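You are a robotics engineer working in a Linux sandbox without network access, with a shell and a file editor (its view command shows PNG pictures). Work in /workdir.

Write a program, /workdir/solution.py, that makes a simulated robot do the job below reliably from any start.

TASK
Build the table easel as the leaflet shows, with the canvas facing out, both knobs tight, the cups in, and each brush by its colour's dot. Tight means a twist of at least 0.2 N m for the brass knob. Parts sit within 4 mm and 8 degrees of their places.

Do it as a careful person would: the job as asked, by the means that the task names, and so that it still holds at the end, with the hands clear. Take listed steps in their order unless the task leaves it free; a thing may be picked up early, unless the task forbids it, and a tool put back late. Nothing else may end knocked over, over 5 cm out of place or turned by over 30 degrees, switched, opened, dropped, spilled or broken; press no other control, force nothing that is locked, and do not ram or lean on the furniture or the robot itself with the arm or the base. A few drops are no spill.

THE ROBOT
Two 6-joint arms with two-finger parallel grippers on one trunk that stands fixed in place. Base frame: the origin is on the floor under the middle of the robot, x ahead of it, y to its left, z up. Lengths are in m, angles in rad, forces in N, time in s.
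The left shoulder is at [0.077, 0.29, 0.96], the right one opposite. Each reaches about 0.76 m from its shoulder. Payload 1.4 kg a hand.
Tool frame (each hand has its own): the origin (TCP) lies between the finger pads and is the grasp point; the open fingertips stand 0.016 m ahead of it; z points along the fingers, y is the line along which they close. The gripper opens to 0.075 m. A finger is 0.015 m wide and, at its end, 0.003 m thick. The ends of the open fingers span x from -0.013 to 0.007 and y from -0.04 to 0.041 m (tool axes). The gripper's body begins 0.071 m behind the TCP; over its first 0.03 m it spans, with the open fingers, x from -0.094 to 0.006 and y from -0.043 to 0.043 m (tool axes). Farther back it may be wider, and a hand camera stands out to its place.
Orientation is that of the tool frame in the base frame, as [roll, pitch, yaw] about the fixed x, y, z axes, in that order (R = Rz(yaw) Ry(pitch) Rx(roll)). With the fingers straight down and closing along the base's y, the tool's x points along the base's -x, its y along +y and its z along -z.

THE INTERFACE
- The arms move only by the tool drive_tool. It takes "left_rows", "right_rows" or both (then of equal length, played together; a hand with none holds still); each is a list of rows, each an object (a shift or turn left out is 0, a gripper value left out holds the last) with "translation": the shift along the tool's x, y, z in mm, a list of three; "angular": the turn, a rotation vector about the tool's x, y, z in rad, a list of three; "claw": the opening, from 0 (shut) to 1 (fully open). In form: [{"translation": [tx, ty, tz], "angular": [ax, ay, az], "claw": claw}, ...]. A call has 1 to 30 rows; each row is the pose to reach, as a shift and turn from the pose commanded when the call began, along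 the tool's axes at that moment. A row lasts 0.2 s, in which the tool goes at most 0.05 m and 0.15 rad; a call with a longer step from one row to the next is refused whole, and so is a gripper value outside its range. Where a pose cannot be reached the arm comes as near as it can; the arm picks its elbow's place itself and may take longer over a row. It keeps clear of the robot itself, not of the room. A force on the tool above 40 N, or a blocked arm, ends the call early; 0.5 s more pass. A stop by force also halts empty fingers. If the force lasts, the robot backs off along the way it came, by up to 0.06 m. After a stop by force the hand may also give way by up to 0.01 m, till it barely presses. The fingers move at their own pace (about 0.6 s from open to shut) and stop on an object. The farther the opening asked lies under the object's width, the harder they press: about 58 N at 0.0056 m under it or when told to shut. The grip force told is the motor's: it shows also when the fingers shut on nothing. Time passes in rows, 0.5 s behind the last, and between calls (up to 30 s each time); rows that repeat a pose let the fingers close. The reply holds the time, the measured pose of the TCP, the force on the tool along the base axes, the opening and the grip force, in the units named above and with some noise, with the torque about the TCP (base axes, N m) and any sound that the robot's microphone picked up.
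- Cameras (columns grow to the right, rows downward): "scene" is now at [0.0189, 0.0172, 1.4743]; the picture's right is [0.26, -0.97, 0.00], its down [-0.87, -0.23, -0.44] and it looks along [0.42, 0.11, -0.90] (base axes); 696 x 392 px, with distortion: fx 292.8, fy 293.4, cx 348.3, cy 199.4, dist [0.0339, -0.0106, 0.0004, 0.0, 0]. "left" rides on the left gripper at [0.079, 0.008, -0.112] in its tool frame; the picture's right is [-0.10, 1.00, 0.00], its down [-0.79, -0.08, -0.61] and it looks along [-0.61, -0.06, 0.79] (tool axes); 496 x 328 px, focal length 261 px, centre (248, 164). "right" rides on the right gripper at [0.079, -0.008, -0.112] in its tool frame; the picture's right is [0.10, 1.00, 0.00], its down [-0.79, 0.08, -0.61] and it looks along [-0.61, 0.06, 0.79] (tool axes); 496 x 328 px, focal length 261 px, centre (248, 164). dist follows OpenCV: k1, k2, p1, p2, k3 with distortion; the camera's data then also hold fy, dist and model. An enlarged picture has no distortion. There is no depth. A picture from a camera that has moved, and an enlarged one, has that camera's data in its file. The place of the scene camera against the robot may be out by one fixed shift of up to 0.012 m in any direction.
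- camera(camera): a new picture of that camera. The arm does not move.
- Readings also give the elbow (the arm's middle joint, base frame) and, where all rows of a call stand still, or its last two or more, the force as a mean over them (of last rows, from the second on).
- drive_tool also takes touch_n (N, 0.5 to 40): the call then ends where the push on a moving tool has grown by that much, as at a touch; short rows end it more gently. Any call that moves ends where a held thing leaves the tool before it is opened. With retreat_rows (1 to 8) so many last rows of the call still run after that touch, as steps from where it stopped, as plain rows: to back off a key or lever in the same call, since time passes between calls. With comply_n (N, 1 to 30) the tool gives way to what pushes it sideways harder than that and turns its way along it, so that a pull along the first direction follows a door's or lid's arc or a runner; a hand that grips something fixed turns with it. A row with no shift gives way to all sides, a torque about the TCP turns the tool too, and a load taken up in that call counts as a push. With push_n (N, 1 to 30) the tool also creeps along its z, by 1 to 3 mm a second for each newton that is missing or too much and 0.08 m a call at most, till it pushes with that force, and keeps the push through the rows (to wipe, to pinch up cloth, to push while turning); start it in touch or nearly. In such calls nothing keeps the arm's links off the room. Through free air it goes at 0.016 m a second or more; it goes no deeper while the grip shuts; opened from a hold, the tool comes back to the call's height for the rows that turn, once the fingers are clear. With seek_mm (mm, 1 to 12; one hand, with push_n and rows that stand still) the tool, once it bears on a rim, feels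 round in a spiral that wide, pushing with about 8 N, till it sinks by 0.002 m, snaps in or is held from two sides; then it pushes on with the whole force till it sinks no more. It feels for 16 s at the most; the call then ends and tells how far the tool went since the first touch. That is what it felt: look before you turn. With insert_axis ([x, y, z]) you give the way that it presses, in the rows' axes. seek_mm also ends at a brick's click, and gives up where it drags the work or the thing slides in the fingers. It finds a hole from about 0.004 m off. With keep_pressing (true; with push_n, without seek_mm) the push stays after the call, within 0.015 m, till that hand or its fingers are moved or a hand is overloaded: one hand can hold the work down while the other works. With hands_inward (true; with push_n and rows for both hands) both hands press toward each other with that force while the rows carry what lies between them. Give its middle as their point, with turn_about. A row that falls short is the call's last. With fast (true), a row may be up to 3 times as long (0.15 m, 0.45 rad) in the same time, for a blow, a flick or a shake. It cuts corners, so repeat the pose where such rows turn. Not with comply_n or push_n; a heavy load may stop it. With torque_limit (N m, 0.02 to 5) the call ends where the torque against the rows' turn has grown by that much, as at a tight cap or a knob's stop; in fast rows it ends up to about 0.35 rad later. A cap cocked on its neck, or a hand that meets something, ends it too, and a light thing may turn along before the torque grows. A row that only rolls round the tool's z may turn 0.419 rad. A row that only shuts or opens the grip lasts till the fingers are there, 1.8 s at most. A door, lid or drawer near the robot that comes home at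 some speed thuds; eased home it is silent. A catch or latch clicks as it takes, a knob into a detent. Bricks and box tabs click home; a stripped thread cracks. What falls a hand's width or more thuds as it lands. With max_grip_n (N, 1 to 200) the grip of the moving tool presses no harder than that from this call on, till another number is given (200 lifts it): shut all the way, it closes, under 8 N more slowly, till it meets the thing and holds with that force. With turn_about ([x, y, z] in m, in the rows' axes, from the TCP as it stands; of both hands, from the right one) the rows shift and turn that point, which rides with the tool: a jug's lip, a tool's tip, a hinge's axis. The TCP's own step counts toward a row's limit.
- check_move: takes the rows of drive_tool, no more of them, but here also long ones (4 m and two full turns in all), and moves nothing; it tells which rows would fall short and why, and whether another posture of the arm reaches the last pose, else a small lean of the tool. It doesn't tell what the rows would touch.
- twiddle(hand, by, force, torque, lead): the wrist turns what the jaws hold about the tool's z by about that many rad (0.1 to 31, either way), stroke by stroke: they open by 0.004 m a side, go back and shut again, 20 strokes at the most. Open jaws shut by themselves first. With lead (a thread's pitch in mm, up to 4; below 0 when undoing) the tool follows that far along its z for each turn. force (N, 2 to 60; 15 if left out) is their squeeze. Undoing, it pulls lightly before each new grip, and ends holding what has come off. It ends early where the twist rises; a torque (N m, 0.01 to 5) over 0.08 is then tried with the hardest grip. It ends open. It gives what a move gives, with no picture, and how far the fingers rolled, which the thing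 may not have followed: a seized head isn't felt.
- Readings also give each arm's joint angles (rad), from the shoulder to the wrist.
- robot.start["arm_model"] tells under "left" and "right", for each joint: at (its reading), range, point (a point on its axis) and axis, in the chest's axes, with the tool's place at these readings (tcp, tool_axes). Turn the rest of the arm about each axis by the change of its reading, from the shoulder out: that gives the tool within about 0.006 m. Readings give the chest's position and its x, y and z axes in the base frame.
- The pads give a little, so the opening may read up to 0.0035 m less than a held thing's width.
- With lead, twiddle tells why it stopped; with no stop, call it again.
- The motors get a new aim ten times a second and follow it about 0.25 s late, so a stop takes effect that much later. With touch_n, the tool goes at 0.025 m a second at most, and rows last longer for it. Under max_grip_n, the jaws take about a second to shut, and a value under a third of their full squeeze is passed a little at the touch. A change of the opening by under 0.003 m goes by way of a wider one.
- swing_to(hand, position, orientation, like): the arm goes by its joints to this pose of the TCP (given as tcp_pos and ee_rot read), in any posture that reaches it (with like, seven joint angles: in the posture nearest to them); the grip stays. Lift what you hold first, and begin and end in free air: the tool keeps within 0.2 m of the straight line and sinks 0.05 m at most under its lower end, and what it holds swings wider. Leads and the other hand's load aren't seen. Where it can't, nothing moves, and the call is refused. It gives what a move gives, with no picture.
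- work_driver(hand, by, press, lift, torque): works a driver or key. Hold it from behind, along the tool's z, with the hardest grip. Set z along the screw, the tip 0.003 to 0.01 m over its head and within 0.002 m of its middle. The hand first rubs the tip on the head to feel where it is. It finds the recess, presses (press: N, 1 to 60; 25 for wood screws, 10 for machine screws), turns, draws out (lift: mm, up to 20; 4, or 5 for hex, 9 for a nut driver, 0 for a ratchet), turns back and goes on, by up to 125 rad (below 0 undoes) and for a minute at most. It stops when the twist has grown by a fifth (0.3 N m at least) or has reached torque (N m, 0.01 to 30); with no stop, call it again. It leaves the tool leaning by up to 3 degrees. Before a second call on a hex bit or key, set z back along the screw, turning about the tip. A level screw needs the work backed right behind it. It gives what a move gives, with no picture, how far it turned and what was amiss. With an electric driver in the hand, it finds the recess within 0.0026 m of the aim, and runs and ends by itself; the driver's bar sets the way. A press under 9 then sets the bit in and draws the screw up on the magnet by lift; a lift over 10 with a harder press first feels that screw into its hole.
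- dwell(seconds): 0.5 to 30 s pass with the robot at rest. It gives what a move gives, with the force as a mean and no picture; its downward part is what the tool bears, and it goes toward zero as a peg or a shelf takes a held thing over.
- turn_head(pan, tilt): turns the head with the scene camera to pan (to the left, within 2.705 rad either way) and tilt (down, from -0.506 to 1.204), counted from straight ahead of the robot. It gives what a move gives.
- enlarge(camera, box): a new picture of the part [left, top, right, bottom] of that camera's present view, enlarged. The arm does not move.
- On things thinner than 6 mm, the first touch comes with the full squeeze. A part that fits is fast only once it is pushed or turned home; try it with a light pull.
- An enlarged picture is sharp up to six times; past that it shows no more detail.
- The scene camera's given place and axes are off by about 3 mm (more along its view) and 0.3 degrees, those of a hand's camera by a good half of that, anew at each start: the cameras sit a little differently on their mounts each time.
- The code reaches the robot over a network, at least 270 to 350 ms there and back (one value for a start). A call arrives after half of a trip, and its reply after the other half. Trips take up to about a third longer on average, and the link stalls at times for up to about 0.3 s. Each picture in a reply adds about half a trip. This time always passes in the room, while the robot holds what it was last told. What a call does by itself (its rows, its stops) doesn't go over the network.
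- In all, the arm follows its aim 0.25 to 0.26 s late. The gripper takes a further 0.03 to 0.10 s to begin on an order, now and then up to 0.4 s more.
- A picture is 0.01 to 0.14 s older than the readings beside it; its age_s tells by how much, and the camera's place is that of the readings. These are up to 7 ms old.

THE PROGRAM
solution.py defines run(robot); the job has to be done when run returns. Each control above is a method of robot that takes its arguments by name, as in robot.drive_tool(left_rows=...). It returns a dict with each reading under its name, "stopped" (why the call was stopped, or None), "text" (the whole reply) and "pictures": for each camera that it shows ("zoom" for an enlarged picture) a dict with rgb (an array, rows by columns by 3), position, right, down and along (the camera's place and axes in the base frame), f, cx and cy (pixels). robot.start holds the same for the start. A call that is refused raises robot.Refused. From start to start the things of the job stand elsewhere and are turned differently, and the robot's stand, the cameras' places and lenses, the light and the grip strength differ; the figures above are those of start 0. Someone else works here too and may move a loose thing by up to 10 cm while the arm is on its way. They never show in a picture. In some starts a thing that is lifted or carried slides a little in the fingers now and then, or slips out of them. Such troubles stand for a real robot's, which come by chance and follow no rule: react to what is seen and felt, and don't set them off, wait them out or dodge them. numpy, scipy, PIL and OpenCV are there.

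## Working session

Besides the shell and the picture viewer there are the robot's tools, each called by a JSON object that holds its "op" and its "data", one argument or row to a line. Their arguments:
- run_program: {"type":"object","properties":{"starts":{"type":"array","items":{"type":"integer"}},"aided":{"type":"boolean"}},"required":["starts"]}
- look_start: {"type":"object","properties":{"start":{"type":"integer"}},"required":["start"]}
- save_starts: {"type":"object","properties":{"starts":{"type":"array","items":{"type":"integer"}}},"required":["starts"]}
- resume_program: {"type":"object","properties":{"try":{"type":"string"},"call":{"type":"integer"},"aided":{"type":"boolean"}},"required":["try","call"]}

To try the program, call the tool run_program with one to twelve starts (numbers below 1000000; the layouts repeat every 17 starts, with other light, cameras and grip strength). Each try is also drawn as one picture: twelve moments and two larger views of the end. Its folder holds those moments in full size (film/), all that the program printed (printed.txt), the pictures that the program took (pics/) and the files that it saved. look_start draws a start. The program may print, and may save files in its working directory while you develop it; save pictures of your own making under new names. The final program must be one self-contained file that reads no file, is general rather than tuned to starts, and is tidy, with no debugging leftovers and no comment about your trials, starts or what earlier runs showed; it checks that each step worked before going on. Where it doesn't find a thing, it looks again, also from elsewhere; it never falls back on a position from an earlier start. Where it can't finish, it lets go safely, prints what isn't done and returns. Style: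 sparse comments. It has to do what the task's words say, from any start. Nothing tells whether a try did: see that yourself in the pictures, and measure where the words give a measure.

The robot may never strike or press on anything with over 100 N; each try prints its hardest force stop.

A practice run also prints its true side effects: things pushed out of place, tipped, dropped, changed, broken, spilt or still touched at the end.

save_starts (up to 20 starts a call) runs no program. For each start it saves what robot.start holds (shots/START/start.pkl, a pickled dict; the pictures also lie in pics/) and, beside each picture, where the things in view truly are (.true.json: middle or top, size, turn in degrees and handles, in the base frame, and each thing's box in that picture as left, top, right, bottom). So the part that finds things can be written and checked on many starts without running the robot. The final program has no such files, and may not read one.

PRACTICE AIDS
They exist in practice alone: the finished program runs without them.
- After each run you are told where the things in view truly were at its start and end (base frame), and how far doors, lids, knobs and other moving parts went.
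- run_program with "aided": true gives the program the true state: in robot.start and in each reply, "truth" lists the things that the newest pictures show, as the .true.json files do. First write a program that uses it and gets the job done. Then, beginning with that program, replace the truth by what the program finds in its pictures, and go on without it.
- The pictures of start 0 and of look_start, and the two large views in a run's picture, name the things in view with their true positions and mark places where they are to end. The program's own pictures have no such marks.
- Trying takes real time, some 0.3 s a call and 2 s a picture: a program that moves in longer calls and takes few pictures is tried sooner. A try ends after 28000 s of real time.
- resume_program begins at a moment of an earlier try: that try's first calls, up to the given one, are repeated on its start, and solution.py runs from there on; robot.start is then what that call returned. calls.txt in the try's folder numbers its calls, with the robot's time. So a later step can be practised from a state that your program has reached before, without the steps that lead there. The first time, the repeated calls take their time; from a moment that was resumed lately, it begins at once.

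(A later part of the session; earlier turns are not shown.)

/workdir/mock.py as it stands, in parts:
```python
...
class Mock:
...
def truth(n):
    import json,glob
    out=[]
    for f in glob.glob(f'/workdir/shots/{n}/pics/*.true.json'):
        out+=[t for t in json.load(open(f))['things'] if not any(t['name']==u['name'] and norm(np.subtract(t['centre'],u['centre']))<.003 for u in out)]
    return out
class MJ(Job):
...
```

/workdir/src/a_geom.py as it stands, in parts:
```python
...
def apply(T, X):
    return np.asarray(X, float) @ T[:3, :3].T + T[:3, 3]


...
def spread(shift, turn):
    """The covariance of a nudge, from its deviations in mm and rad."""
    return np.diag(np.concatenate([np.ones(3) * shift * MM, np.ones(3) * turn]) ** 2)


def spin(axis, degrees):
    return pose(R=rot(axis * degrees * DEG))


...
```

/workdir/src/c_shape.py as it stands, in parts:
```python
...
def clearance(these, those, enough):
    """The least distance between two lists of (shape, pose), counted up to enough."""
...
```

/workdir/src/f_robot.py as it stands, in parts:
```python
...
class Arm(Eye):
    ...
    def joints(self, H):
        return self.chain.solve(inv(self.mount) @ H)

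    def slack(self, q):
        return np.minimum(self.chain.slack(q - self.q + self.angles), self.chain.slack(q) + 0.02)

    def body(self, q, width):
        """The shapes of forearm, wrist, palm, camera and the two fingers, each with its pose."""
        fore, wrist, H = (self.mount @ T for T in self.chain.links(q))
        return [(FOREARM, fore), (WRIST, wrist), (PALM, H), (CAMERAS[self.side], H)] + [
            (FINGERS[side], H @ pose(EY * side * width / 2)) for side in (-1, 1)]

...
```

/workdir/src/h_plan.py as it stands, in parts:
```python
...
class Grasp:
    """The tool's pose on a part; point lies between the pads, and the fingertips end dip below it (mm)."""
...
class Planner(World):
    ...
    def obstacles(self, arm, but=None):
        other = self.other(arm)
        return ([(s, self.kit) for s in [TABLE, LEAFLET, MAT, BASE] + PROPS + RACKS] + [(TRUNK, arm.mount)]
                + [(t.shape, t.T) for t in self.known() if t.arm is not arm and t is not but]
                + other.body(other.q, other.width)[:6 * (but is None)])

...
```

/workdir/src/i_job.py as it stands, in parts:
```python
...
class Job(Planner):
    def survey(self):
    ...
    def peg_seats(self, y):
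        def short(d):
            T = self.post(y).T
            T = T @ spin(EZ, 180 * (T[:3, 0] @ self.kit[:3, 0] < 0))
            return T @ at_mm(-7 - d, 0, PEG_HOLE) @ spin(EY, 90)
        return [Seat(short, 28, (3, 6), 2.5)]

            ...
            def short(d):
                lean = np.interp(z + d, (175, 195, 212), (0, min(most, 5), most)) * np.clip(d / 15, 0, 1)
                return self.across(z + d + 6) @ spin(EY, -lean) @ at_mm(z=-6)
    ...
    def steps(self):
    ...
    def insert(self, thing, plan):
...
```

View /workdir/start0/pics/000_scene.png

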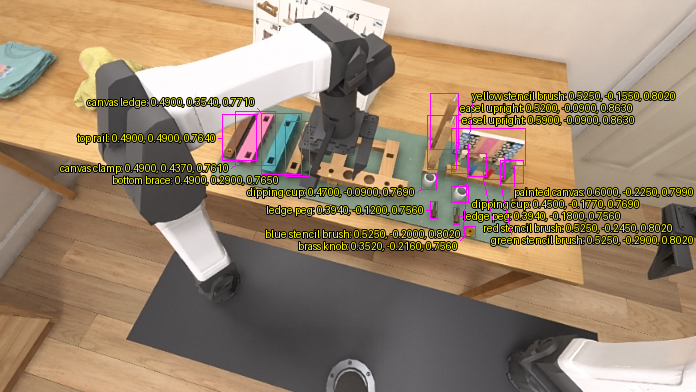

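View /workdir/runs/016_start0/film.png

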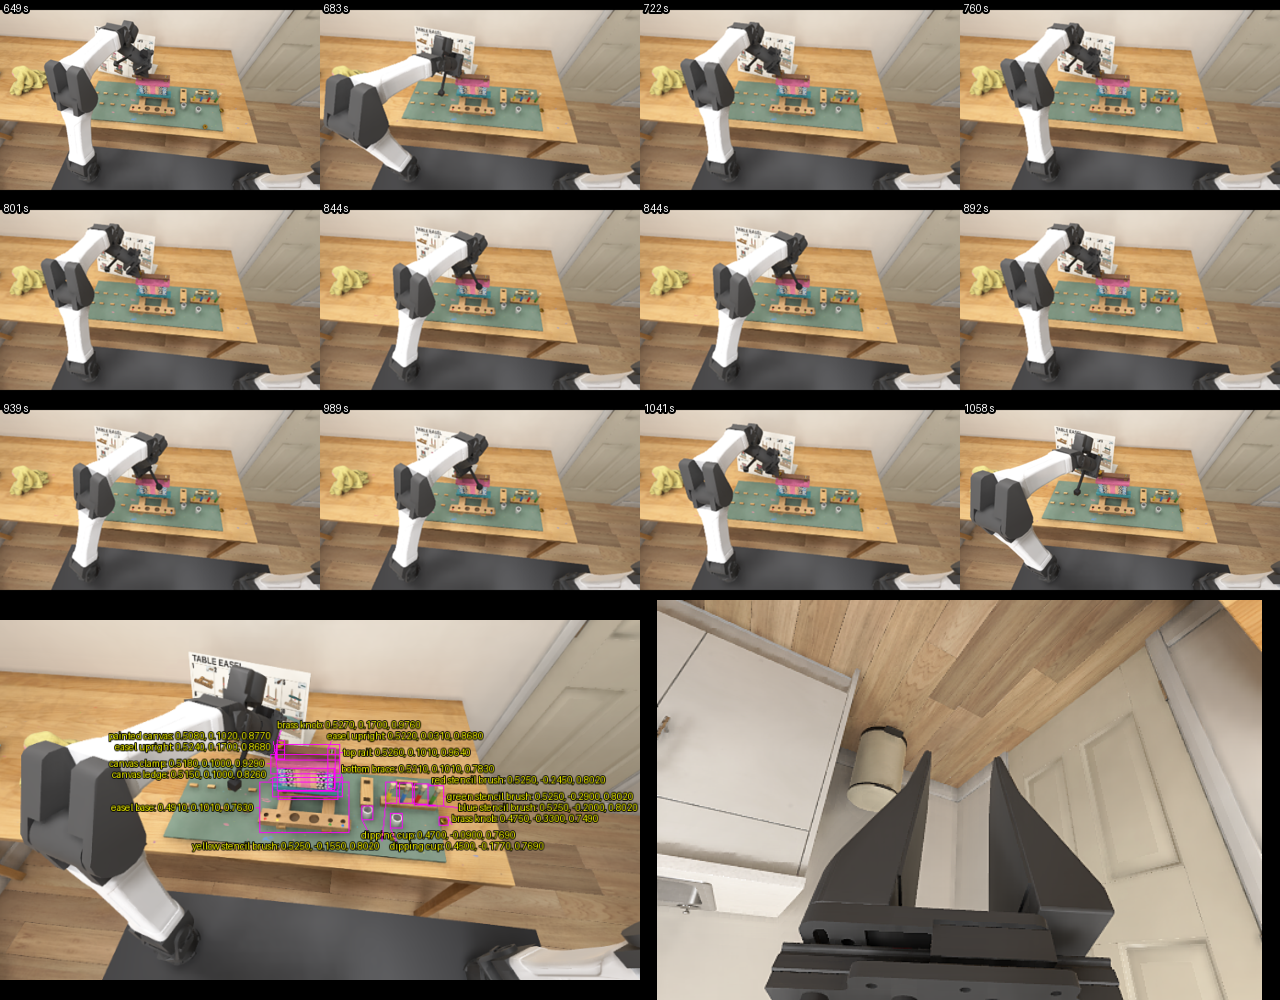

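```bash
cd /workdir && cat runs/015_start0/solution.py; cut -c1-190 runs/016_start0/log.txt | grep -v orient | head -60; grep -n "STEP\|PLAN" runs/014_start0/log.txt
```

```text
import sys; sys.path.insert(0,'/workdir')
from harness import *
def run(robot):
  import traceback
  robot=setup(robot)
  try:
    self=restore('14_0',9,robot); seats=self.knob_seats(70)
    thing,plan=min(((t,self.choose_grasp(t,t.T,seats)) for t in self.things if t.kind=='knob'),key=lambda p:p[1].cost if p[1] else 99)
    arm,seat=plan.arm,plan.seat; note('PLAN',arm.name,plan.cost,plan.grasp.G[:3,2]*10)
    self.pick_up(thing,plan); self.present(thing,plan); mouth=seat.short(seat.depth)[:3,3]
    arm.reach([self.tool(thing, plan, seat.depth + 5)], 2 * MM); self.watch(thing, mouth)
    note('  hover', seat.left(thing), self.astray(thing, plan) / MM)
    self.rub(thing, plan, np.linspace(seat.depth + 3, seat.depth - 5, 12), 1.5, np.linspace(-1, 1, 12).clip(0))
    self.press_on(thing, plan, 0, (1,2)); self.watch(thing,mouth,2); note('left',seat.left(thing))
    G=plan.twin@plan.grasp.G; obst=self.obstacles(arm,thing)
    at=lambda a,d:seat.short(d)@spin(EZ,a)@G
    def ok(a):
        q=arm.joints(at(a,3)); return arm.slack(q)>.07 and self.room(arm,q,.038,obst,.01)>-.001
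    lo,hi=[max([0,*itertools.takewhile(lambda a:ok(a*s),range(6,90,6))])*s for s in(-1,1)]; note('range',lo,hi)
    def stroke(a,b,d,f,**o):
        aims=[arm.command(at(x,d),-EZ*f,mouth) for x in np.linspace(a,b,int(abs(b-a)/6)+2)]
        arm.play(aims[:1]); st=arm.send(aims[1:],**o); note(' stroke',a,b,st,'twist',arm.twist(mouth,-EZ),'T',arm.torque*10,'off',gap(arm.H,at(b,d))/MM,'w',arm.width/MM,arm.grip)
    left=seat.left(thing); arm.set_jaws(0,15); stroke(0,hi,left,1)
    for k in range(12):
        stroke(hi,lo,left,1.5,torque_limit=.4)
        thing.put(seat.short(left),spread((.5,.5,1.5),.03)); arm.set_jaws(.038,15)
        self.look([arm.picture()],thing); left=seat.left(thing); note('LEFT',left)
        stroke(lo,hi,left,0)
        if k<2: self.look([arm.picture()],thing)
        arm.reach([at(hi,left)],2*MM); arm.set_jaws(0,15)
    self.tmp=(thing,plan.twin,plan.grasp,arm,lo,hi); checkpoint(self,robot,99); note('CK')
  except Exception: note('CRASH',traceback.format_exc(-3))
#430  stroke 66 -66 None now -66.16 T [-0.6 0.8 0.8] F [4.2 -0.8 2.7] off [-1.4 -3.0 1.6 -0.8 -3.1 0.0] w 25.20 10.90
#431   hold T [0.1 0.0 0.2] F [-1.2 -0.5 1.2] tw 1.09 10.70
#432    KNOB [(0.964, -89.0), (0.977, -11.0)]
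#435  stroke -66.08 66 None now 65.98 T [0.2 0.4 -0.1] F [-0.9 1.4 -1.6] off [0.1 0.4 -0.3 0.7 0.5 0.0] w 38.00 0.00
#436    reach [0.7 -0.4 0.6]
#439  stroke 66 -66 None now -65.74 T [0.5 0.2 0.9] F [-5.1 -1.2 0.2] off [0.5 -1.0 -0.9 9.4 -5.8 0.0] w 25.50 16.30
#440   hold T [0.3 -0.4 0.6] F [-1.4 -0.8 0.2] tw 2.59 16.90
#441    KNOB [(0.964, -90.0), (0.977, -143.0)]
#444  stroke -65.74 66 None now 66.22 T [-0.7 -0.3 -0.4] F [-6.6 5.7 -3.6] off [-0.4 1.5 0.3 3.0 3.1 0.0] w 38.60 0.00
#445    reach [-0.3 -2.0 -0.3]
#446    reach [0.6 0.9 -0.6]
#449  stroke 66 -66 None now -65.74 T [0.9 -0.1 0.9] F [-8.9 -0.7 0.5] off [-1.6 -1.9 0.8 2.2 -0.5 0.0] w 24.60 16.70
#450   hold T [0.3 -0.2 0.2] F [-2.8 -0.3 0.8] tw 2.67 16.60
#451    KNOB [(0.964, -89.0), (0.977, 86.0)]
#454  stroke -65.73 66 None now 66.20 T [0.2 -0.3 -0.5] F [-9.3 4.7 -3.8] off [0.3 1.5 -1.0 -0.7 6.6 -0.0] w 37.70 0.00
#455    reach [-0.1 0.9 0.5]
#458  stroke 66 -66 None now -65.50 T [1.5 -0.2 0.9] F [-10.9 -1.6 0.2] off [0.0 -0.1 -0.2 7.1 -4.8 0.0] w 25.20 12.80
#459   hold T [0.4 0.5 0.2] F [-0.1 0.1 1.5] tw 2.49 13.60
#460    KNOB [(0.964, -89.0), (0.976, -45.0)]
#463  stroke -65.73 66 None now 66.31 T [0.5 0.1 0.5] F [4.5 -3.0 1.7] off [0.1 3.3 0.3 3.4 6.0 0.0] w 38.30 0.10
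#464    reach [0.4 0.7 0.3]
#467  stroke 66 -66 None now -65.33 T [-0.2 0.1 2.1] F [-8.5 -1.4 -0.6] off [1.4 -1.0 -0.0 3.4 -3.8 0.0] w 24.90 10.50
#468   hold T [0.0 0.0 1.4] F [-2.1 -1.0 0.2] tw 2.64 10.00
#469    KNOB [(0.964, -91.0), (0.976, -121.0)]
#472  stroke -65.17 66 None now 66.23 T [-0.1 -0.1 -0.3] F [-7.4 4.1 -2.6] off [-0.6 1.8 -0.6 3.3 -0.2 0.0] w 38.00 0.00
#473    reach [0.3 0.2 -0.6]
#476  stroke 66 -66 None now -64.93 T [0.5 -0.1 1.5] F [-8.3 -0.1 -0.1] off [-0.4 3.9 1.0 13.0 -0.5 0.0] w 24.90 10.00
#477   hold T [0.0 0.1 1.2] F [-2.4 0.2 0.2] tw 2.90 9.80
#478    KNOB [(0.964, -91.0), (0.976, -123.0)]
#481  stroke -64.95 66 None now 66.57 T [-0.2 0.2 -0.7] F [-6.9 4.3 -4.1] off [-0.3 2.8 1.1 6.1 -3.9 0.0] w 37.70 0.10
#482    reach [0.4 0.0 -1.4]
#484 stopped stopped in row 11 (left hand): the held thing left the tool; the commanded pose is now the measured one
#484 CRASH Traceback (most recent call last):
  File "solution.py", line 24, in run
    stroke(a,10,0,0); arm.reach([at(10,0)],2*MM); tr(); arm.set_jaws(0,g); hold(); note('GRIP',g)
    ~~~~~~^^^^^^^^^^
  File "solution.py", line 15, in stroke
    arm.play(aims[:1]); st=arm.send(aims[1:],**o); note(' stroke',a,b,st,'now',now(),'T',arm.torque*10,'F',arm.force,'off',gap(arm.H,at(now(),d))/MM,'w',arm.width/MM,arm.grip); return st
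    ~~~~~~~~^^^^^^^^^^
  File "/workdir/src/f_robot.py", line 300, in play
    raise Setback('the %s arm met something' % self.name)
f_robot.Setback: the left arm met something

56:#35 STEP 0 left upright real 95 cpu 20
57:#35 PLAN left 1.60 [-1.7 0.0 131.0] z [8.7 0.0 -5.0] jaws 36.00 seat 0.00
106:#68 STEP 1 right upright real 234 cpu 23
107:#68 PLAN right 1.63 [-1.7 0.0 131.0] z [8.7 0.0 -5.0] jaws 36.00 seat 0.00
165:#106 STEP 2 brace real 369 cpu 27
166:#106 PLAN left 2.96 [-2.7 22.8 18.5] z [2.0 -2.6 -9.4] jaws 49.56 seat 0.53
209:#139 STEP 3 left peg real 513 cpu 33
210:#139 PLAN left 2.64 [-9.2 0.0 -21.2] z [7.1 -5.0 -5.0] jaws 30.00 seat 0.00
251:#168 STEP 4 right peg real 632 cpu 37
252:#168 PLAN right 2.43 [-9.2 0.0 -21.2] z [7.1 5.0 -5.0] jaws 30.00 seat 0.00
289:#195 STEP 5 ledge real 752 cpu 41
290:#195 PLAN left 3.03 [-7.8 22.8 19.0] z [1.3 -2.6 -9.6] jaws 60.82 seat 0.53
328:#224 STEP 6 canvas real 886 cpu 45
329:#224 PLAN right 3.79 [-0.0 18.5 90.3] z [0.3 7.7 -6.4] jaws 28.90 seat 0.70
361:#249 STEP 7 clamp real 956 cpu 48
362:#249 PLAN left 2.92 [-9.5 -10.0 17.4] z [1.6 -0.0 -9.9] jaws 58.15 seat 0.53
400:#279 STEP 8 top rail real 1056 cpu 50
401:#279 PLAN left 1.73 [-2.1 7.9 16.6] z [1.3 -6.4 -7.5] jaws 44.98 seat 0.00
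439:#306 STEP 9 left knob real 1172 cpu 52
```

```bash
cd /workdir && cat > state.py <<'EOF'
"""mock job with the first k steps done"""
from mock import *
def state(n,k):
    r=Mock(n); j=r.job=MJ(r); j.tr=truth(n); devlog.HOOK.update(n=lambda:r.n,file=io.StringIO()); j.survey()
    for name,kind,seats in j.steps()[:k]:
        t=[t for t in j.things if t.kind==kind and not t.fitted][0]; t.put(seats()[0].short(0),spread(.1,.001)); t.fitted=True
    devlog.HOOK.update(file=None)
    return j
def names(j):
    d={id(s):k for k,s in SHAPES.items()}
    import d_models as m
    for k in 'TABLE LEAFLET MAT BASE TRUNK PALM WRIST FOREARM'.split(): d[id(getattr(m,k))]=k
    for s in PROPS: d[id(s)]='prop'
    for s in RACKS: d[id(s)]='rack'
    for s in FINGERS.values(): d[id(s)]='finger'
    for s in CAMERAS.values(): d[id(s)]='cam'
    return d
def why(j,arm,H,width,but):
    q=arm.joints(H); s=arm.slack(q); N=names(j)
    ends=np.append(np.minimum(q-arm.chain.limits[0],arm.chain.limits[1]-q),(q[2]+arm.chain.crook-.25)/2)
    if s<.025: return f'j{ends.argmin()}{s:.2f}'
    c=min((clearance([b],[o],.02)-(0 if k<4 else -0)*0,N[id(b[0])][:3],N[id(o[0])][:3]) for k,b in enumerate(arm.body(q,width)) for o in j.obstacles(arm,but))
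    return f'{c[1]}/{c[2]}{c[0]/MM:.0f}' if c[0]<.02 else f'OK{s:.2f}'
EOF
cat > tmp/p1.py <<'EOF'
import sys; sys.path.insert(0,'/workdir')
from state import *
for n in (1,6):
  j=state(n,3); print(j.arms[0].chain.limits, j.arms[0].chain.points, j.arms[0].chain.crook)
  peg=[t for t in j.things if t.kind=='peg'][0]; print(apply(inv(j.kit),peg.middle),peg.T[:3,2])
  for y in POSTS:
    seat=j.peg_seats(y)[0]
    for arm in j.arms:
      print('layout',n,'y',y,arm.name)
      for tilt in range(-30,71,15):
        g=Grasp((0,0,-10),0,tilt,14,0,5,spin(EY,-90))
        print(f'{tilt:4d}',*[f'{why(j,arm,seat.short(30)@spin(EZ,r)@g.G,.018,peg):>10}|{why(j,arm,seat.short(0)@spin(EZ,r)@g.G,.018,peg):10}' for r in (-67,-45,-22,0,22,45,67)])
EOF
python tmp/p1.py
```

```text
[[-3.0194 -1.5359 -1.5359 -3.1067 -1.5359 -2.0595]
 [ 2.5831  2.0595  1.4835 -0.0349  1.5359  2.0595]] [[0.0599 0.3001 0.9191]
 [0.0799 0.3001 0.96  ]
 [0.0799 0.3001 1.224 ]
 [0.3249 0.3001 1.2841]
 [0.3643 0.3001 1.2101]
 [0.3248 0.3001 1.1748]] 1.3305009439455053
[-0.126 -0.22   0.007] [1. 0. 0.]
layout 1 y 70 left
 -30    j3-0.06|j3-0.37    WRI/LEA-42|j3-0.05    WRI/LEA-41|j3-0.21       j3-0.24|j3-0.36       j3-0.49|j3-0.49       j3-0.67|j3-0.67       j3-0.88|j3-0.88   
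 -15  WRI/LEA-4|WRI/LEA-34  fin/upr-7|WRI/LEA-34 PAL/upr-14|WRI/LEA-34 PAL/upr-15|WRI/LEA-31    j3-0.22|j3-0.35       j3-0.57|j3-0.56       j3-0.83|j3-0.82   
   0   fin/upr7|fin/upr-6   fin/upr-2|fin/upr-6  PAL/upr-14|PAL/upr-14 PAL/upr-28|PAL/upr-14 PAL/upr-15|PAL/upr-15    j3-0.47|j3-0.45       j3-0.76|j3-0.75   
  15  fin/bra13|fin/upr-2    fin/upr8|fin/upr-7  PAL/upr-13|PAL/upr-14 PAL/upr-14|PAL/upr-24 PAL/upr-13|PAL/upr-15    j3-0.03|j3-0.14       j3-0.69|j3-0.66   
  30  PAL/BAS10|fin/upr0    fin/upr17|fin/upr-1   PAL/upr-5|PAL/upr-10  PAL/upr-5|PAL/upr-13  fin/upr-6|PAL/upr-11   PAL/upr8|fin/upr-1     j3-0.41|j3-0.53   
  45    j3-0.19|j3-0.05     fin/BAS18|fin/upr4    fin/upr18|PAL/upr-5   PAL/upr19|PAL/upr-5   fin/upr18|fin/upr-7   fin/BAS18|fin/upr4     fin/BAS7|PAL/upr1  
  60    j3-0.50|j3-0.36      FOR/TRU9|fin/bra5    fin/BAS18|fin/upr5    fin/BAS19|fin/upr5    fin/BAS18|fin/upr5    fin/BAS15|fin/upr5     fin/BAS0|fin/BAS0  
layout 1 y 70 right
 -30    j3-0.91|j3-0.91       j3-0.69|j3-0.69       j3-0.47|j3-0.47       j3-0.29|j3-0.30       j3-0.13|j3-0.15        j60.00|j6-0.12    WRI/LEA-37|j6-0.12   
 -15    j3-0.87|j3-0.87       j3-0.61|j3-0.60       j3-0.36|j3-0.35       j3-0.14|j3-0.14    PAL/upr-14|j6-0.10     fin/upr-7|WRI/LEA-32 FOR/upr-20|WRI/LEA-22
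   0    j3-0.82|j3-0.81       j3-0.52|j3-0.51       j3-0.24|j3-0.23    PAL/upr-28|j6-0.12    PAL/upr-15|PAL/upr-15 PAL/upr-20|FOR/upr-16 PAL/upr-25|WRI/upr-13
  15    j3-0.77|j3-0.75       j3-0.44|j3-0.41       j3-0.13|j6-0.12    PAL/upr-14|PAL/upr-24 PAL/upr-13|PAL/upr-15  WRI/upr-2|PAL/upr-16 WRI/upr-15|WRI/upr-27
  30    j3-0.70|j3-0.67       j3-0.33|j3-0.28     PAL/upr-5|j60.02      PAL/upr-5|PAL/upr-13  fin/upr-6|PAL/upr-10   PAL/upr8|fin/upr-2    PAL/upr3|PAL/upr-7 
  45    j3-0.59|j3-0.52       j3-0.17|j6-0.12     fin/upr18|PAL/upr-5   PAL/upr18|PAL/upr-5   fin/upr18|fin/upr-7   fin/BAS18|fin/upr4     fin/BAS7|PAL/upr1  
  60    j3-0.31|j6-0.12     PAL/BAS16|fin/bra5    fin/BAS18|fin/upr5    fin/BAS19|fin/upr5    fin/BAS18|fin/upr5    fin/BAS15|fin/upr5      j3-0.01|fin/BAS0  
layout 1 y -70 left
 -30 WRI/LEA-42|j6-0.13        j60.00|j6-0.13       j3-0.13|j3-0.15       j3-0.29|j3-0.30       j3-0.47|j3-0.47       j3-0.69|j3-0.68       j3-0.91|j3-0.91   
 -15 FOR/upr-19|WRI/LEA-30  fin/upr-7|WRI/LEA-32 PAL/upr-14|j6-0.10       j3-0.14|j3-0.14       j3-0.36|j3-0.35       j3-0.61|j3-0.60       j3-0.87|j3-0.86   
   0 PAL/upr-25|WRI/upr-13 PAL/upr-20|FOR/upr-16 PAL/upr-14|PAL/upr-14 PAL/upr-28|j6-0.13       j3-0.24|j3-0.23       j3-0.52|j3-0.51       j3-0.82|j3-0.81   
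  15 WRI/upr-15|WRI/upr-27  WRI/upr-2|PAL/upr-16 PAL/upr-13|PAL/upr-14 PAL/upr-14|PAL/upr-24    j3-0.13|j6-0.13       j3-0.44|j3-0.41       j3-0.77|j3-0.75   
  30   fin/upr1|PAL/upr-8    PAL/upr8|fin/upr-1   PAL/upr-5|PAL/upr-10  PAL/upr-5|PAL/upr-13  fin/upr-6|j60.01        j3-0.33|j3-0.28       j3-0.70|j3-0.67   
  45   PAL/BAS9|fin/upr1    fin/BAS18|fin/upr4    fin/upr18|PAL/upr-5   PAL/upr19|PAL/upr-5   fin/upr18|fin/upr-7     j3-0.17|j6-0.13       j3-0.59|j3-0.52   
  60    j3-0.01|PAL/BAS3    PAL/BAS17|fin/upr5    fin/BAS18|fin/upr5    fin/BAS19|fin/upr5    fin/BAS18|fin/upr5    PAL/BAS16|fin/bra5      j3-0.31|j6-0.13   
layout 1 y -70 right
 -30    j3-0.88|j3-0.88       j3-0.67|j3-0.67       j3-0.49|j3-0.49       j3-0.24|j3-0.36    PAL/upr-15|j3-0.22     fin/upr-8|j3-0.05       j3-0.06|j3-0.38   
 -15    j3-0.83|j3-0.82       j3-0.58|j3-0.57       j3-0.22|j3-0.35    PAL/upr-15|WRI/LEA-18 PAL/upr-14|PAL/upr-9   fin/upr-7|fin/upr-6    fin/upr1|fin/upr-6 
   0    j3-0.76|j3-0.75       j3-0.47|j3-0.45    PAL/upr-15|PAL/upr-15 PAL/upr-28|PAL/upr-14 PAL/upr-15|PAL/upr-15  fin/upr-2|fin/upr-6   PAL/yel-3|fin/upr-6 
  15    j3-0.69|j3-0.66       j3-0.03|j3-0.14    PAL/upr-13|PAL/upr-15 PAL/upr-14|PAL/upr-24 PAL/upr-13|PAL/upr-15   fin/upr8|fin/upr-7   fin/bra14|fin/upr-3 
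  30    j3-0.41|j3-0.53      PAL/upr8|fin/upr-2   PAL/upr-5|PAL/upr-11  PAL/upr-5|PAL/upr-13  fin/upr-6|PAL/upr-10  fin/upr17|fin/upr-1    fin/BAS9|fin/upr0  
  45   PAL/BAS9|fin/upr1    fin/BAS18|fin/upr4    fin/upr18|PAL/upr-5   PAL/upr18|PAL/upr-5   fin/upr18|fin/upr-7   fin/BAS18|fin/upr4      j3-0.19|j3-0.05   
  60   PAL/BAS3|PAL/BAS3    PAL/BAS17|fin/upr5    fin/BAS18|fin/upr5    fin/BAS19|fin/upr5    fin/BAS18|fin/upr5     FOR/TRU9|fin/bra5      j3-0.50|j3-0.35   
[[-3.0194 -1.5359 -1.5359 -3.1067 -1.5359 -2.0595]
 [ 2.5831  2.0595  1.4835 -0.0349  1.5359  2.0595]] [[0.0602 0.3001 0.9191]
 [0.0802 0.3    0.96  ]
 [0.0802 0.3001 1.224 ]
 [0.3251 0.3001 1.284 ]
 [0.3647 0.3001 1.21  ]
 [0.3252 0.3001 1.1747]] 1.3304794967569968
[-0.126 -0.22   0.007] [1. 0. 0.]
layout 6 y 70 left
 -30    j3-0.14|j3-0.27    WRI/LEA-42|WRI/LEA-57 WRI/LEA-42|WRI/LEA-57 WRI/LEA-42|WRI/LEA-57 WRI/LEA-41|j3-0.02       j3-0.16|j3-0.30       j3-0.52|j3-0.82   
 -15 WRI/LEA-12|WRI/LEA-42  fin/upr-7|WRI/LEA-34 PAL/upr-14|WRI/LEA-32 PAL/upr-15|WRI/LEA-32 PAL/upr-14|WRI/LEA-32  fin/upr-7|j30.00        j3-0.31|j3-0.44   
   0   fin/upr7|fin/upr-6   fin/upr-2|fin/upr-6  PAL/upr-15|PAL/upr-15 PAL/upr-28|PAL/upr-14 PAL/upr-15|PAL/upr-15 PAL/upr-20|PAL/upr-8     j3-0.08|j3-0.16   
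  15  fin/bra13|fin/upr-3    fin/upr7|fin/upr-7  PAL/upr-13|PAL/upr-15 PAL/upr-14|PAL/upr-24 PAL/upr-13|PAL/upr-15 WRI/upr-19|WRI/upr-21  PAL/upr-3|PAL/upr-25
  30  PAL/BAS10|fin/upr0    fin/upr17|fin/upr-2   PAL/upr-5|PAL/upr-11  PAL/upr-5|PAL/upr-13  fin/upr-6|PAL/upr-10   PAL/upr8|WRI/upr-10   PAL/upr3|PAL/upr-7 
  45    j3-0.07|fin/upr4    cam/TRU18|fin/upr4    cam/TRU16|PAL/upr-5   cam/TRU16|PAL/upr-5   cam/TRU16|fin/upr-7   cam/TRU17|fin/upr4     fin/BAS6|PAL/upr1  
  60    j3-1.04|j3-0.77       j3-0.67|j3-0.32       j2-0.15|j2-0.03       j2-0.05|fin/upr5    PAL/TRU17|fin/upr5    PAL/TRU14|fin/upr5    FOR/TRU-0|fin/BAS0  
layout 6 y 70 right
 -30    j3-0.93|j3-0.93       j3-0.69|j3-0.69       j3-0.44|j3-0.45       j3-0.21|j3-0.22       j6-0.12|j6-0.12       j6-0.12|j6-0.12    WRI/LEA-27|j6-0.12   
 -15    j3-0.90|j3-0.89       j3-0.62|j3-0.62       j3-0.35|j3-0.34       j6-0.12|j6-0.12       j6-0.12|j6-0.12    FOR/upr-17|WRI/LEA-20 WRI/upr-14|WRI/LEA-8 
   0    j3-0.86|j3-0.86       j3-0.57|j3-0.56       j3-0.26|j3-0.25       j6-0.12|j6-0.12        j60.02|j6-0.12    PAL/upr-20|WRI/upr-23 PAL/upr-25|PAL/upr-8 
  15    j3-0.83|j3-0.82       j3-0.51|j3-0.49       j3-0.18|j3-0.16       j6-0.12|j6-0.12    PAL/upr-13|PAL/upr-15   WRI/upr6|PAL/upr-16  WRI/upr-7|WRI/upr-29
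  30    j3-0.80|j3-0.78       j3-0.45|j3-0.42       j6-0.12|j6-0.12       j6-0.12|j6-0.12     fin/upr-6|PAL/upr-11   PAL/upr8|fin/upr-2    PAL/upr3|PAL/upr-7 
  45    j3-0.75|j3-0.72       j3-0.37|j3-0.32       j6-0.12|j6-0.12     cam/TRU16|j6-0.12     cam/TRU16|fin/upr-7   cam/TRU18|fin/upr4     fin/BAS7|PAL/upr1  
  60    j3-0.67|j3-0.60       j3-0.24|j3-0.14       j6-0.12|j6-0.12     fin/BAS19|fin/upr5    PAL/TRU17|fin/upr5     WRI/TRU6|fin/upr5   WRI/TRU-13|fin/BAS0  
layout 6 y -70 left
 -30 WRI/LEA-48|WRI/LEA-57 WRI/LEA-42|WRI/LEA-57 WRI/LEA-35|WRI/LEA-43 PAL/upr-14|j3-0.04       j3-0.23|j3-0.49       j3-0.67|j3-0.67       j3-0.88|j3-0.88   
 -15  WRI/LEA-4|WRI/LEA-34  fin/upr-7|WRI/LEA-35 PAL/upr-14|WRI/LEA-34 PAL/upr-15|PAL/upr-8  PAL/upr-14|j3-0.03       j3-0.59|j3-0.58       j3-0.83|j3-0.83   
   0 PAL/upr-25|WRI/upr-22 PAL/upr-20|PAL/upr-8  PAL/upr-15|PAL/upr-15 PAL/upr-28|PAL/upr-14 PAL/upr-15|PAL/upr-15    j3-0.16|j3-0.28       j3-0.78|j3-0.77   
  15 WRI/upr-20|PAL/upr-25 WRI/upr-12|PAL/upr-16 PAL/upr-13|PAL/upr-15 PAL/upr-14|PAL/upr-24 PAL/upr-13|PAL/upr-15   fin/upr8|fin/upr-7     j3-0.59|j3-0.70   
  30     j30.01|PAL/upr-7    PAL/upr8|fin/upr-2   PAL/upr-5|PAL/upr-11  PAL/upr-5|PAL/upr-13  fin/upr-6|PAL/upr-10  fin/upr17|fin/upr-2     j3-0.25|j3-0.28   
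  45    j3-0.50|j3-0.31     cam/TRU18|fin/upr4    cam/TRU16|PAL/upr-5   cam/TRU16|PAL/upr-5   cam/TRU16|fin/upr-7   cam/TRU17|fin/upr4     fin/BAS6|fin/upr4  
  60    j3-0.84|j3-0.65       j3-0.16|j3-0.05     PAL/TRU17|fin/upr5    fin/BAS19|fin/upr5    PAL/TRU17|fin/upr5    PAL/BAS16|fin/bra5     fin/BAS0|fin/BAS0  
layout 6 y -70 right
 -30    j3-0.91|j3-0.91       j3-0.69|j3-0.69       j3-0.47|j3-0.47       j3-0.28|j3-0.28    PAL/upr-15|j6-0.12     fin/upr-8|fin/upr-5   fin/upr-6|fin/upr-7 
 -15    j3-0.87|j3-0.87       j3-0.62|j3-0.61       j3-0.36|j3-0.36       j3-0.13|j3-0.13    PAL/upr-14|PAL/upr-9   fin/upr-7|fin/upr-6    fin/upr0|fin/upr-6 
   0    j3-0.84|j3-0.83       j3-0.55|j3-0.54       j3-0.27|j3-0.25    PAL/upr-28|PAL/upr-14 PAL/upr-15|PAL/upr-15  fin/upr-2|fin/upr-6   PAL/yel-3|fin/upr-6 
  15    j3-0.80|j3-0.78       j3-0.48|j3-0.46       j3-0.17|j3-0.15    PAL/upr-14|PAL/upr-24 PAL/upr-13|PAL/upr-15   fin/upr8|fin/upr-7   fin/bra14|fin/upr-3 
  30    j3-0.75|j3-0.73       j3-0.40|j3-0.36     PAL/upr-5|PAL/upr-10  PAL/upr-5|PAL/upr-13  fin/upr-6|PAL/upr-11  fin/upr17|fin/upr-2    fin/BAS9|fin/upr0  
  45    j3-0.68|j3-0.64       j3-0.30|j3-0.23     cam/TRU16|PAL/upr-5   cam/TRU16|PAL/upr-5   cam/TRU16|fin/upr-7   cam/TRU18|fin/upr4     FOR/TRU0|fin/upr4  
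  60    j3-0.56|j3-0.44     PAL/TRU13|fin/upr5    PAL/TRU17|fin/upr5    fin/BAS19|fin/upr5    PAL/TRU17|fin/upr5     WRI/TRU4|fin/bra5      j3-0.05|j3-0.01   
```

```bash
cd /workdir && cat > tmp/p2.py <<'EOF'
import sys; sys.path.insert(0,'/workdir')
from state import *
def table(n,k,kind,sk,lean=0,ys=(0,)):
  j=state(n,k); t=[t for t in j.things if t.kind==kind][0]; print('layout',n,kind,apply(inv(j.kit),t.middle),t.T[:3,0]); seat=j.steps()[k][2]()[sk]
  (front, _, bottom), (back, _, top) = SHAPES[kind].low / MM, SHAPES[kind].high / MM; top=min(top,11.8)
  frame = spin(EY, -lean); width = frame[:3, 0] @ [back - front, 0, top - bottom]
  for y in ys:
   point = np.array([back, y, top]) - frame[:3, 0] * width / 2 - frame[:3, 2] * (0 if lean else 5)
   for arm in j.arms:
    print(arm.name,'y',y)
    for tilt in range(-60,76,15):
        o=[]
        for yaw in (90,-90):
            g=Grasp(point,yaw,tilt,width,0,6.5,frame) if kind!='canvas' else Grasp((0,y,89),yaw,tilt,12.9)
            o+=[f'{why(j,arm,T@g.G,g.width+.004,t):>11}' for T in (t.T,seat.short(seat.depth+16),seat.short(seat.depth),seat.short(0))]+['||']
        print(f'{tilt:4d}',*o)
if __name__=='__main__':
  table(1,7,'clamp',1); table(13,7,'clamp',1);table(2,7,'clamp',2,9)
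EOF
python tmp/p2.py
```

```text
layout 1 clamp [-0.03   0.337  0.012] [ 0. -1.  0.]
left y 0
 -60     j3-0.65     j5-0.09     j5-0.09     j5-0.12 ||     j5-0.96     j3-0.94     j3-0.92     j3-0.85 ||
 -45     j3-0.49     j5-0.02     j5-0.02     j5-0.03 ||     j5-0.93     j3-0.75     j3-0.72     j3-0.67 ||
 -30  WRI/LEA-57     j5-0.03     j5-0.03     j5-0.03 ||     j5-0.93     j3-0.57     j3-0.55     j3-0.51 ||
 -15  WRI/LEA-21     j5-0.08     j5-0.08     j5-0.07 ||     j5-0.94     j3-0.41     j3-0.39     j3-0.37 ||
   0    fin/rai9     j5-0.17     j5-0.17     j5-0.14 ||     j5-0.95     j3-0.27     j3-0.25     j3-0.23 ||
  15    fin/rai9     j3-0.48     j3-0.45     j3-0.29 ||     j5-0.98      OK0.12      OK0.20    fin/can9 ||
  30    fin/rai9     j3-0.65     j3-0.63     j3-0.59 ||     j5-1.00      OK0.35      OK0.39    fin/can9 ||
  45    fin/rai8     j3-0.85     j3-0.82     j3-0.76 ||     j5-1.02      OK0.49      OK0.53    PAL/upr8 ||
  60   cam/MAT-2     j3-1.06     j3-1.04     j3-0.96 ||     j5-1.04      OK0.62      OK0.65  PAL/upr-13 ||
  75     j3-0.69     j3-1.28     j3-1.26     j3-1.17 ||     j5-1.06      OK0.46   PAL/upr18  PAL/upr-10 ||
right y 0
 -60     j3-0.51     j3-0.94     j3-0.92     j3-0.85 ||     j6-0.12     j5-0.09     j5-0.09     j5-0.12 ||
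 -45     j3-0.30     j3-0.75     j3-0.72     j3-0.67 ||     j6-0.12     j5-0.02     j5-0.02     j5-0.03 ||
 -30     j3-0.13     j3-0.57     j3-0.55     j3-0.51 ||     j6-0.12     j5-0.03     j5-0.03     j5-0.03 ||
 -15     j6-0.12     j3-0.41     j3-0.39     j3-0.37 ||     j6-0.12     j5-0.08     j5-0.08     j5-0.07 ||
   0     j6-0.12     j3-0.28     j3-0.25     j3-0.23 ||     j6-0.12     j5-0.17     j5-0.17     j5-0.14 ||
  15     j6-0.12      OK0.12      OK0.20    fin/can9 ||     j6-0.12     j3-0.48     j3-0.45     j3-0.29 ||
  30     j6-0.12      OK0.35      OK0.39    fin/can9 ||     j3-0.15     j3-0.65     j3-0.63     j3-0.59 ||
  45     j6-0.12      OK0.50      OK0.53    PAL/upr8 ||     j3-0.34     j3-0.85     j3-0.82     j3-0.77 ||
  60     j6-0.12      OK0.62      OK0.65  PAL/upr-13 ||     j3-0.57     j3-1.06     j3-1.04     j3-0.96 ||
  75     j6-0.12      OK0.46   PAL/upr18  PAL/upr-10 ||     j3-0.86     j3-1.28     j3-1.26     j3-1.17 ||
layout 13 clamp [-0.025   0.478  -0.0062] [-0.1032 -0.9823 -0.1564]
left y 0
 -60     j3-0.62      j50.02      j50.02     j5-0.01 ||     j5-0.55     j3-0.87     j3-0.84     j3-0.79 ||
 -45     j3-0.43      OK0.08   fin/upr16  PAL/upr-13 ||     j5-0.48     j3-0.66     j3-0.63     j3-0.60 ||
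 -30     j3-0.23      OK0.07   fin/upr20   PAL/upr-6 ||     j5-0.48     j3-0.48     j3-0.45     j3-0.44 ||
 -15     j6-0.13     j6-0.13      j60.01     j6-0.04 ||     j5-0.52     j3-0.32     j3-0.30     j3-0.30 ||
   0   fin/TAB-4     j3-0.23     j3-0.20     j3-0.21 ||     j5-0.59     j3-0.20     j3-0.17     j3-0.18 ||
  15   fin/TAB-4     j3-0.37     j3-0.34     j3-0.34 ||     j5-0.69     j6-0.13     j6-0.13     j6-0.13 ||
  30   fin/TAB-4     j3-0.53     j3-0.51     j3-0.50 ||     j5-0.80     j6-0.13     j6-0.13     j6-0.13 ||
  45   fin/TAB-4     j3-0.73     j3-0.71     j3-0.68 ||     j5-0.92      OK0.15      OK0.20    PAL/upr8 ||
  60  cam/TAB-16     j3-0.97     j3-0.95     j3-0.89 ||     j5-1.03      OK0.34      OK0.37  PAL/upr-13 ||
  75  cam/TAB-25     j3-1.23     j3-1.21     j3-1.13 ||     j5-1.02      OK0.39   PAL/upr18  PAL/upr-10 ||
right y 0
 -60     j3-0.38     j3-0.87     j3-0.85     j3-0.79 ||     j6-0.12      j50.02      j50.02     j5-0.01 ||
 -45     j3-0.13     j3-0.66     j3-0.63     j3-0.60 ||     j6-0.12      OK0.08   fin/upr17  PAL/upr-13 ||
 -30     j6-0.12     j3-0.48     j3-0.45     j3-0.44 ||     j6-0.12      OK0.07   fin/upr20   PAL/upr-7 ||
 -15     j6-0.12     j3-0.33     j3-0.30     j3-0.30 ||     j6-0.12     j6-0.12      j60.00     j6-0.04 ||
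   0     j6-0.12     j3-0.20     j3-0.17     j3-0.18 ||     j6-0.12     j3-0.23     j3-0.20     j3-0.21 ||
  15     j6-0.12     j6-0.12     j6-0.12     j6-0.12 ||     j6-0.12     j3-0.37     j3-0.34     j3-0.35 ||
  30     j6-0.12     j6-0.12     j6-0.12     j6-0.12 ||     j6-0.12     j3-0.53     j3-0.51     j3-0.50 ||
  45     j6-0.12      OK0.15      OK0.20    PAL/upr8 ||     j5-0.22     j3-0.73     j3-0.71     j3-0.68 ||
  60     j6-0.12      OK0.34      OK0.37  PAL/upr-13 ||     j5-0.47     j3-0.97     j3-0.95     j3-0.89 ||
  75     j6-0.12      OK0.39   PAL/upr18  PAL/upr-10 ||     j5-0.83     j3-1.23     j3-1.21     j3-1.13 ||
layout 2 clamp [-0.03   0.337  0.012] [ 0. -1.  0.]
left y 0
 -60     j3-0.70   fin/upr13   fin/upr10   PAL/upr-8 ||     j5-1.02     j3-0.79     j3-0.77     j3-0.73 ||
 -45     j3-0.52      OK0.15      OK0.15  PAL/upr-10 ||     j5-1.08     j3-0.51     j3-0.49     j3-0.51 ||
 -30     j3-0.33      OK0.13      OK0.13   PAL/upr-4 ||     j5-1.02     j3-0.28     j3-0.26     j3-0.32 ||
 -15     j3-0.14      OK0.08      OK0.08     j6-0.13 ||     j5-0.97     j6-0.13     j6-0.13     j3-0.17 ||
   0     j6-0.00     j6-0.13     j6-0.13     j6-0.13 ||     j5-0.93     j6-0.13     j6-0.13     j6-0.13 ||
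  15    fin/rai5     j5-0.14     j5-0.14     j3-0.20 ||     j5-0.91     j6-0.13     j6-0.13     j6-0.13 ||
  30    fin/rai5     j5-0.33     j5-0.33     j3-0.37 ||     j5-0.90      OK0.04      OK0.12     j6-0.13 ||
  45    fin/rai4     j5-0.58     j5-0.58     j3-0.57 ||     j5-0.89      OK0.25      OK0.29   fin/can10 ||
  60   cam/MAT-3     j5-0.90     j5-0.90     j3-0.82 ||     j5-0.90      OK0.36      OK0.39  PAL/upr-11 ||
  75  cam/TAB-26     j3-1.20     j3-1.18     j3-1.10 ||     j3-0.98      OK0.43   PAL/upr18   PAL/upr-9 ||
right y 0
 -60     j3-0.63     j3-0.79     j3-0.77     j3-0.73 ||     j5-0.33   fin/upr13   fin/upr10   PAL/upr-8 ||
 -45     j3-0.44     j3-0.51     j3-0.49     j3-0.51 ||     j5-0.15      OK0.15      OK0.15  PAL/upr-10 ||
 -30     j3-0.27     j3-0.28     j3-0.26     j3-0.33 ||     j6-0.12      OK0.13      OK0.13   PAL/upr-4 ||
 -15     j6-0.12     j6-0.12     j6-0.12     j3-0.17 ||     j6-0.12      OK0.08      OK0.08     j6-0.12 ||
   0     j6-0.12     j6-0.12     j6-0.12     j6-0.12 ||     j6-0.12     j6-0.12     j6-0.12     j6-0.12 ||
  15     j6-0.12     j6-0.12     j6-0.12     j6-0.12 ||     j3-0.15     j5-0.14     j5-0.14     j3-0.21 ||
  30     j6-0.12      OK0.04      OK0.12     j6-0.12 ||     j3-0.30     j5-0.33     j5-0.33     j3-0.37 ||
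  45     j6-0.12      OK0.25      OK0.29   fin/can10 ||     j3-0.48     j5-0.59     j5-0.59     j3-0.58 ||
  60     j6-0.12      OK0.36      OK0.39  PAL/upr-11 ||     j3-0.69     j5-0.90     j5-0.90     j3-0.82 ||
  75     j6-0.12      OK0.43   PAL/upr18   PAL/upr-9 ||     j3-0.93     j3-1.21     j3-1.18     j3-1.11 ||
```

```bash
cd /workdir && cat > tmp/p3.py <<'EOF'
import sys; sys.path.insert(0,'/workdir/tmp')
from p2 import *
table(2,2,'brace',2,20,(30,)); table(2,6,'canvas',2,0,(0,30))
EOF
python tmp/p3.py
```

```text
layout 2 brace [-0.03   0.19   0.016] [0. 1. 0.]
left y 30
 -60     j5-1.02    fin/upr6    fin/upr3  fin/TAB-20 ||     j3-0.71     j3-0.74     j3-0.72     j3-0.46 ||
 -45     j5-0.97   fin/upr13    fin/upr8   fin/BAS-8 ||     j3-0.55     j3-0.41     j3-0.38     j3-0.18 ||
 -30     j5-0.83      OK0.22   fin/upr12  PAL/upr-13 ||     j3-0.38     j3-0.13     j6-0.13     j6-0.13 ||
 -15     j5-0.73      OK0.16   fin/upr18  WRI/upr-14 ||     j3-0.20     j6-0.13     j6-0.13     j6-0.13 ||
   0     j5-0.66      OK0.06      OK0.06  WRI/upr-15 ||     j6-0.01     j6-0.13     j6-0.13      j60.02 ||
  15     j5-0.63     j5-0.08     j5-0.08     j5-0.07 ||   WRI/upr-9      OK0.19      OK0.24   PAL/upr-2 ||
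  30     j5-0.62     j5-0.30     j5-0.30     j5-0.24 ||    fin/pro3      OK0.34      OK0.37  WRI/upr-17 ||
  45     j3-0.64     j5-0.62     j5-0.62     j5-0.48 ||    fin/pro3      OK0.43      OK0.45  PAL/upr-15 ||
  60     j3-0.81     j5-1.03     j5-1.03     j5-0.79 ||    fin/pro2      OK0.48   fin/upr18  PAL/upr-14 ||
  75     j3-0.98     j3-1.21     j3-1.18     j5-1.04 ||  cam/TAB-26      OK0.40   fin/upr11  cam/TAB-20 ||
right y 30
 -60     j5-0.19     j3-0.79     j3-0.77     j3-0.51 ||     j3-0.57   fin/upr-7  PAL/upr-12  fin/TAB-17 ||
 -45     j5-0.12     j3-0.46     j3-0.44     j3-0.23 ||     j3-0.30    fin/upr4    fin/upr3  PAL/upr-15 ||
 -30     j5-0.11     j3-0.18     j3-0.15     j6-0.12 ||     j6-0.12      OK0.12   fin/upr17  WRI/upr-26 ||
 -15     j5-0.16     j6-0.12     j6-0.12     j6-0.12 ||     j6-0.12      OK0.07      OK0.07  PAL/upr-15 ||
   0     j5-0.24     j6-0.12     j6-0.12     j6-0.12 ||     j6-0.12     j5-0.03     j5-0.03     j5-0.05 ||
  15     j5-0.36     j6-0.12     j6-0.03  WRI/upr-16 ||     j6-0.12     j5-0.19     j5-0.19     j5-0.17 ||
  30     j5-0.54      OK0.21      OK0.25   fin/upr-8 ||     j6-0.12     j5-0.42     j5-0.42     j5-0.35 ||
  45     j5-0.75      OK0.35      OK0.38  WRI/upr-10 ||    fin/pro3     j5-0.74     j5-0.74     j5-0.58 ||
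  60     j5-0.99      OK0.42      OK0.45  WRI/upr-25 ||   cam/TAB-2     j5-1.05     j5-1.05     j5-0.87 ||
  75     j5-0.94      OK0.47      OK0.49  cam/TAB-20 ||  cam/TAB-26     j3-1.22     j3-1.20     j5-1.00 ||
layout 2 canvas [ 0.08  -0.325  0.05 ] [1. 0. 0.]
left y 0
 -60     j5-0.51      j50.02      j50.02      j50.00 ||     j3-0.71     j3-0.74     j3-0.72     j3-0.72 ||
 -45     j5-0.36   PAL/upr-8  PAL/upr-10  PAL/upr-15 ||     j3-0.49     j3-0.51     j3-0.49     j3-0.51 ||
 -30     j5-0.29   PAL/upr-3   PAL/upr-6  PAL/upr-15 ||     j3-0.29     j3-0.32     j3-0.30     j3-0.34 ||
 -15     j5-0.27    fin/upr4   PAL/upr-2     j6-0.13 ||     j6-0.13     j3-0.16     j3-0.14     j3-0.20 ||
   0     j5-0.29     j6-0.13     j6-0.13     j6-0.13 ||     j6-0.13     j6-0.13     j6-0.13     j6-0.13 ||
  15     j5-0.34     j3-0.20     j3-0.17     j3-0.23 ||     j6-0.13     j6-0.13     j6-0.13     j6-0.13 ||
  30     j5-0.43     j3-0.37     j3-0.35     j3-0.39 ||     j6-0.13      OK0.04      OK0.10     j6-0.13 ||
  45     j5-0.55     j3-0.58     j3-0.56     j3-0.58 ||     j6-0.13   fin/upr18    PAL/upr8   PAL/upr-2 ||
  60     j3-0.78     j3-0.84     j3-0.81     j3-0.81 ||     j6-0.13   PAL/upr-1   PAL/upr-5  PAL/upr-12 ||
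  75     j3-1.03     j3-1.12     j3-1.10     j3-1.08 ||     j6-0.13   PAL/upr-9   PAL/upr-9  PAL/upr-15 ||
right y 0
 -60     j3-0.17     j3-0.74     j3-0.72     j3-0.72 ||     j3-0.27      j50.02      j50.02      j50.00 ||
 -45     j6-0.12     j3-0.51     j3-0.49     j3-0.51 ||     j3-0.13   PAL/upr-8  PAL/upr-10  PAL/upr-15 ||
 -30     j6-0.12     j3-0.32     j3-0.30     j3-0.34 ||     j6-0.12   fin/upr-3   PAL/upr-6  PAL/upr-15 ||
 -15     j6-0.12     j3-0.17     j3-0.14     j3-0.20 ||     j6-0.12    fin/upr4   fin/upr-4     j6-0.12 ||
   0     j6-0.12     j6-0.12     j6-0.12     j6-0.12 ||     j6-0.12     j6-0.12     j6-0.12     j6-0.12 ||
  15     j6-0.12     j6-0.12     j6-0.12     j6-0.12 ||     j6-0.12     j3-0.20     j3-0.17     j3-0.23 ||
  30     j6-0.12      OK0.04      OK0.10     j6-0.12 ||     j6-0.12     j3-0.37     j3-0.35     j3-0.39 ||
  45     j3-0.15   fin/upr17    PAL/upr8   PAL/upr-2 ||     j6-0.12     j3-0.58     j3-0.56     j3-0.58 ||
  60     j3-0.31   PAL/upr-1   PAL/upr-6  PAL/upr-12 ||     j3-0.19     j3-0.84     j3-0.81     j3-0.81 ||
  75     j3-0.64   PAL/upr-9   PAL/upr-9  PAL/upr-15 ||     j3-0.49     j3-1.12     j3-1.10     j3-1.08 ||
left y 30
 -60     j5-0.48   fin/upr-4   fin/upr-4   fin/upr-6 ||     j3-0.70     j3-0.72     j3-0.70     j3-0.71 ||
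 -45     j5-0.33   fin/upr-1   fin/upr-3   fin/upr-6 ||     j3-0.48     j3-0.49     j3-0.47     j3-0.50 ||
 -30     j5-0.26    fin/upr3   fin/upr-3  PAL/upr-12 ||     j3-0.29     j3-0.31     j3-0.29     j3-0.33 ||
 -15     j5-0.24    fin/upr6    fin/upr0     j6-0.04 ||     j6-0.13     j3-0.16     j3-0.14     j3-0.20 ||
   0     j5-0.26     j6-0.11    fin/upr5     j6-0.13 ||     j6-0.13     j6-0.13     j6-0.13     j6-0.13 ||
  15     j5-0.32     j3-0.19     j3-0.17     j3-0.23 ||     j6-0.13     j6-0.13     j6-0.13     j6-0.13 ||
  30     j5-0.41     j3-0.36     j3-0.33     j3-0.38 ||     j6-0.13   fin/upr11    PAL/upr3     j6-0.13 ||
  45     j3-0.54     j3-0.56     j3-0.54     j3-0.56 ||     j6-0.13    fin/upr3   PAL/upr-2  PAL/upr-13 ||
  60     j3-0.77     j3-0.82     j3-0.80     j3-0.80 ||     j6-0.13    fin/upr3   fin/upr-3   fin/upr-8 ||
  75     j3-1.02     j3-1.11     j3-1.09     j3-1.07 ||     j6-0.13   fin/upr-2   fin/upr-4  fin/upr-10 ||
right y 30
 -60     j3-0.23     j3-0.75     j3-0.73     j3-0.74 ||     j3-0.21     j5-0.06     j5-0.06     j5-0.08 ||
 -45     j6-0.12     j3-0.52     j3-0.50     j3-0.53 ||     j6-0.12      j50.02      j50.02      j50.01 ||
 -30     j6-0.12     j3-0.33     j3-0.31     j3-0.35 ||     j6-0.12   PAL/upr-9  PAL/upr-12  PAL/upr-15 ||
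 -15     j6-0.12     j3-0.17     j3-0.14     j3-0.20 ||     j6-0.12     j5-0.00     j5-0.00     j6-0.12 ||
   0     j6-0.12     j6-0.12     j6-0.12     j6-0.12 ||     j6-0.12     j6-0.12     j6-0.12     j6-0.12 ||
  15     j6-0.12     j6-0.12     j6-0.12     j6-0.12 ||     j6-0.12     j3-0.20     j5-0.18     j3-0.24 ||
  30     j6-0.12     j6-0.12     j6-0.12     j6-0.12 ||     j6-0.12     j3-0.38     j3-0.36     j3-0.40 ||
  45     j6-0.12   fin/upr16   fin/upr16     j6-0.02 ||     j6-0.12     j3-0.60     j3-0.57     j3-0.59 ||
  60     j3-0.24   PAL/upr14   PAL/upr11    cam/upr6 ||     j3-0.26     j3-0.85     j3-0.83     j3-0.83 ||
  75     j3-0.56    PAL/upr5   PAL/upr-1   PAL/upr-6 ||     j3-0.59     j3-1.13     j3-1.11     j3-1.09 ||
```

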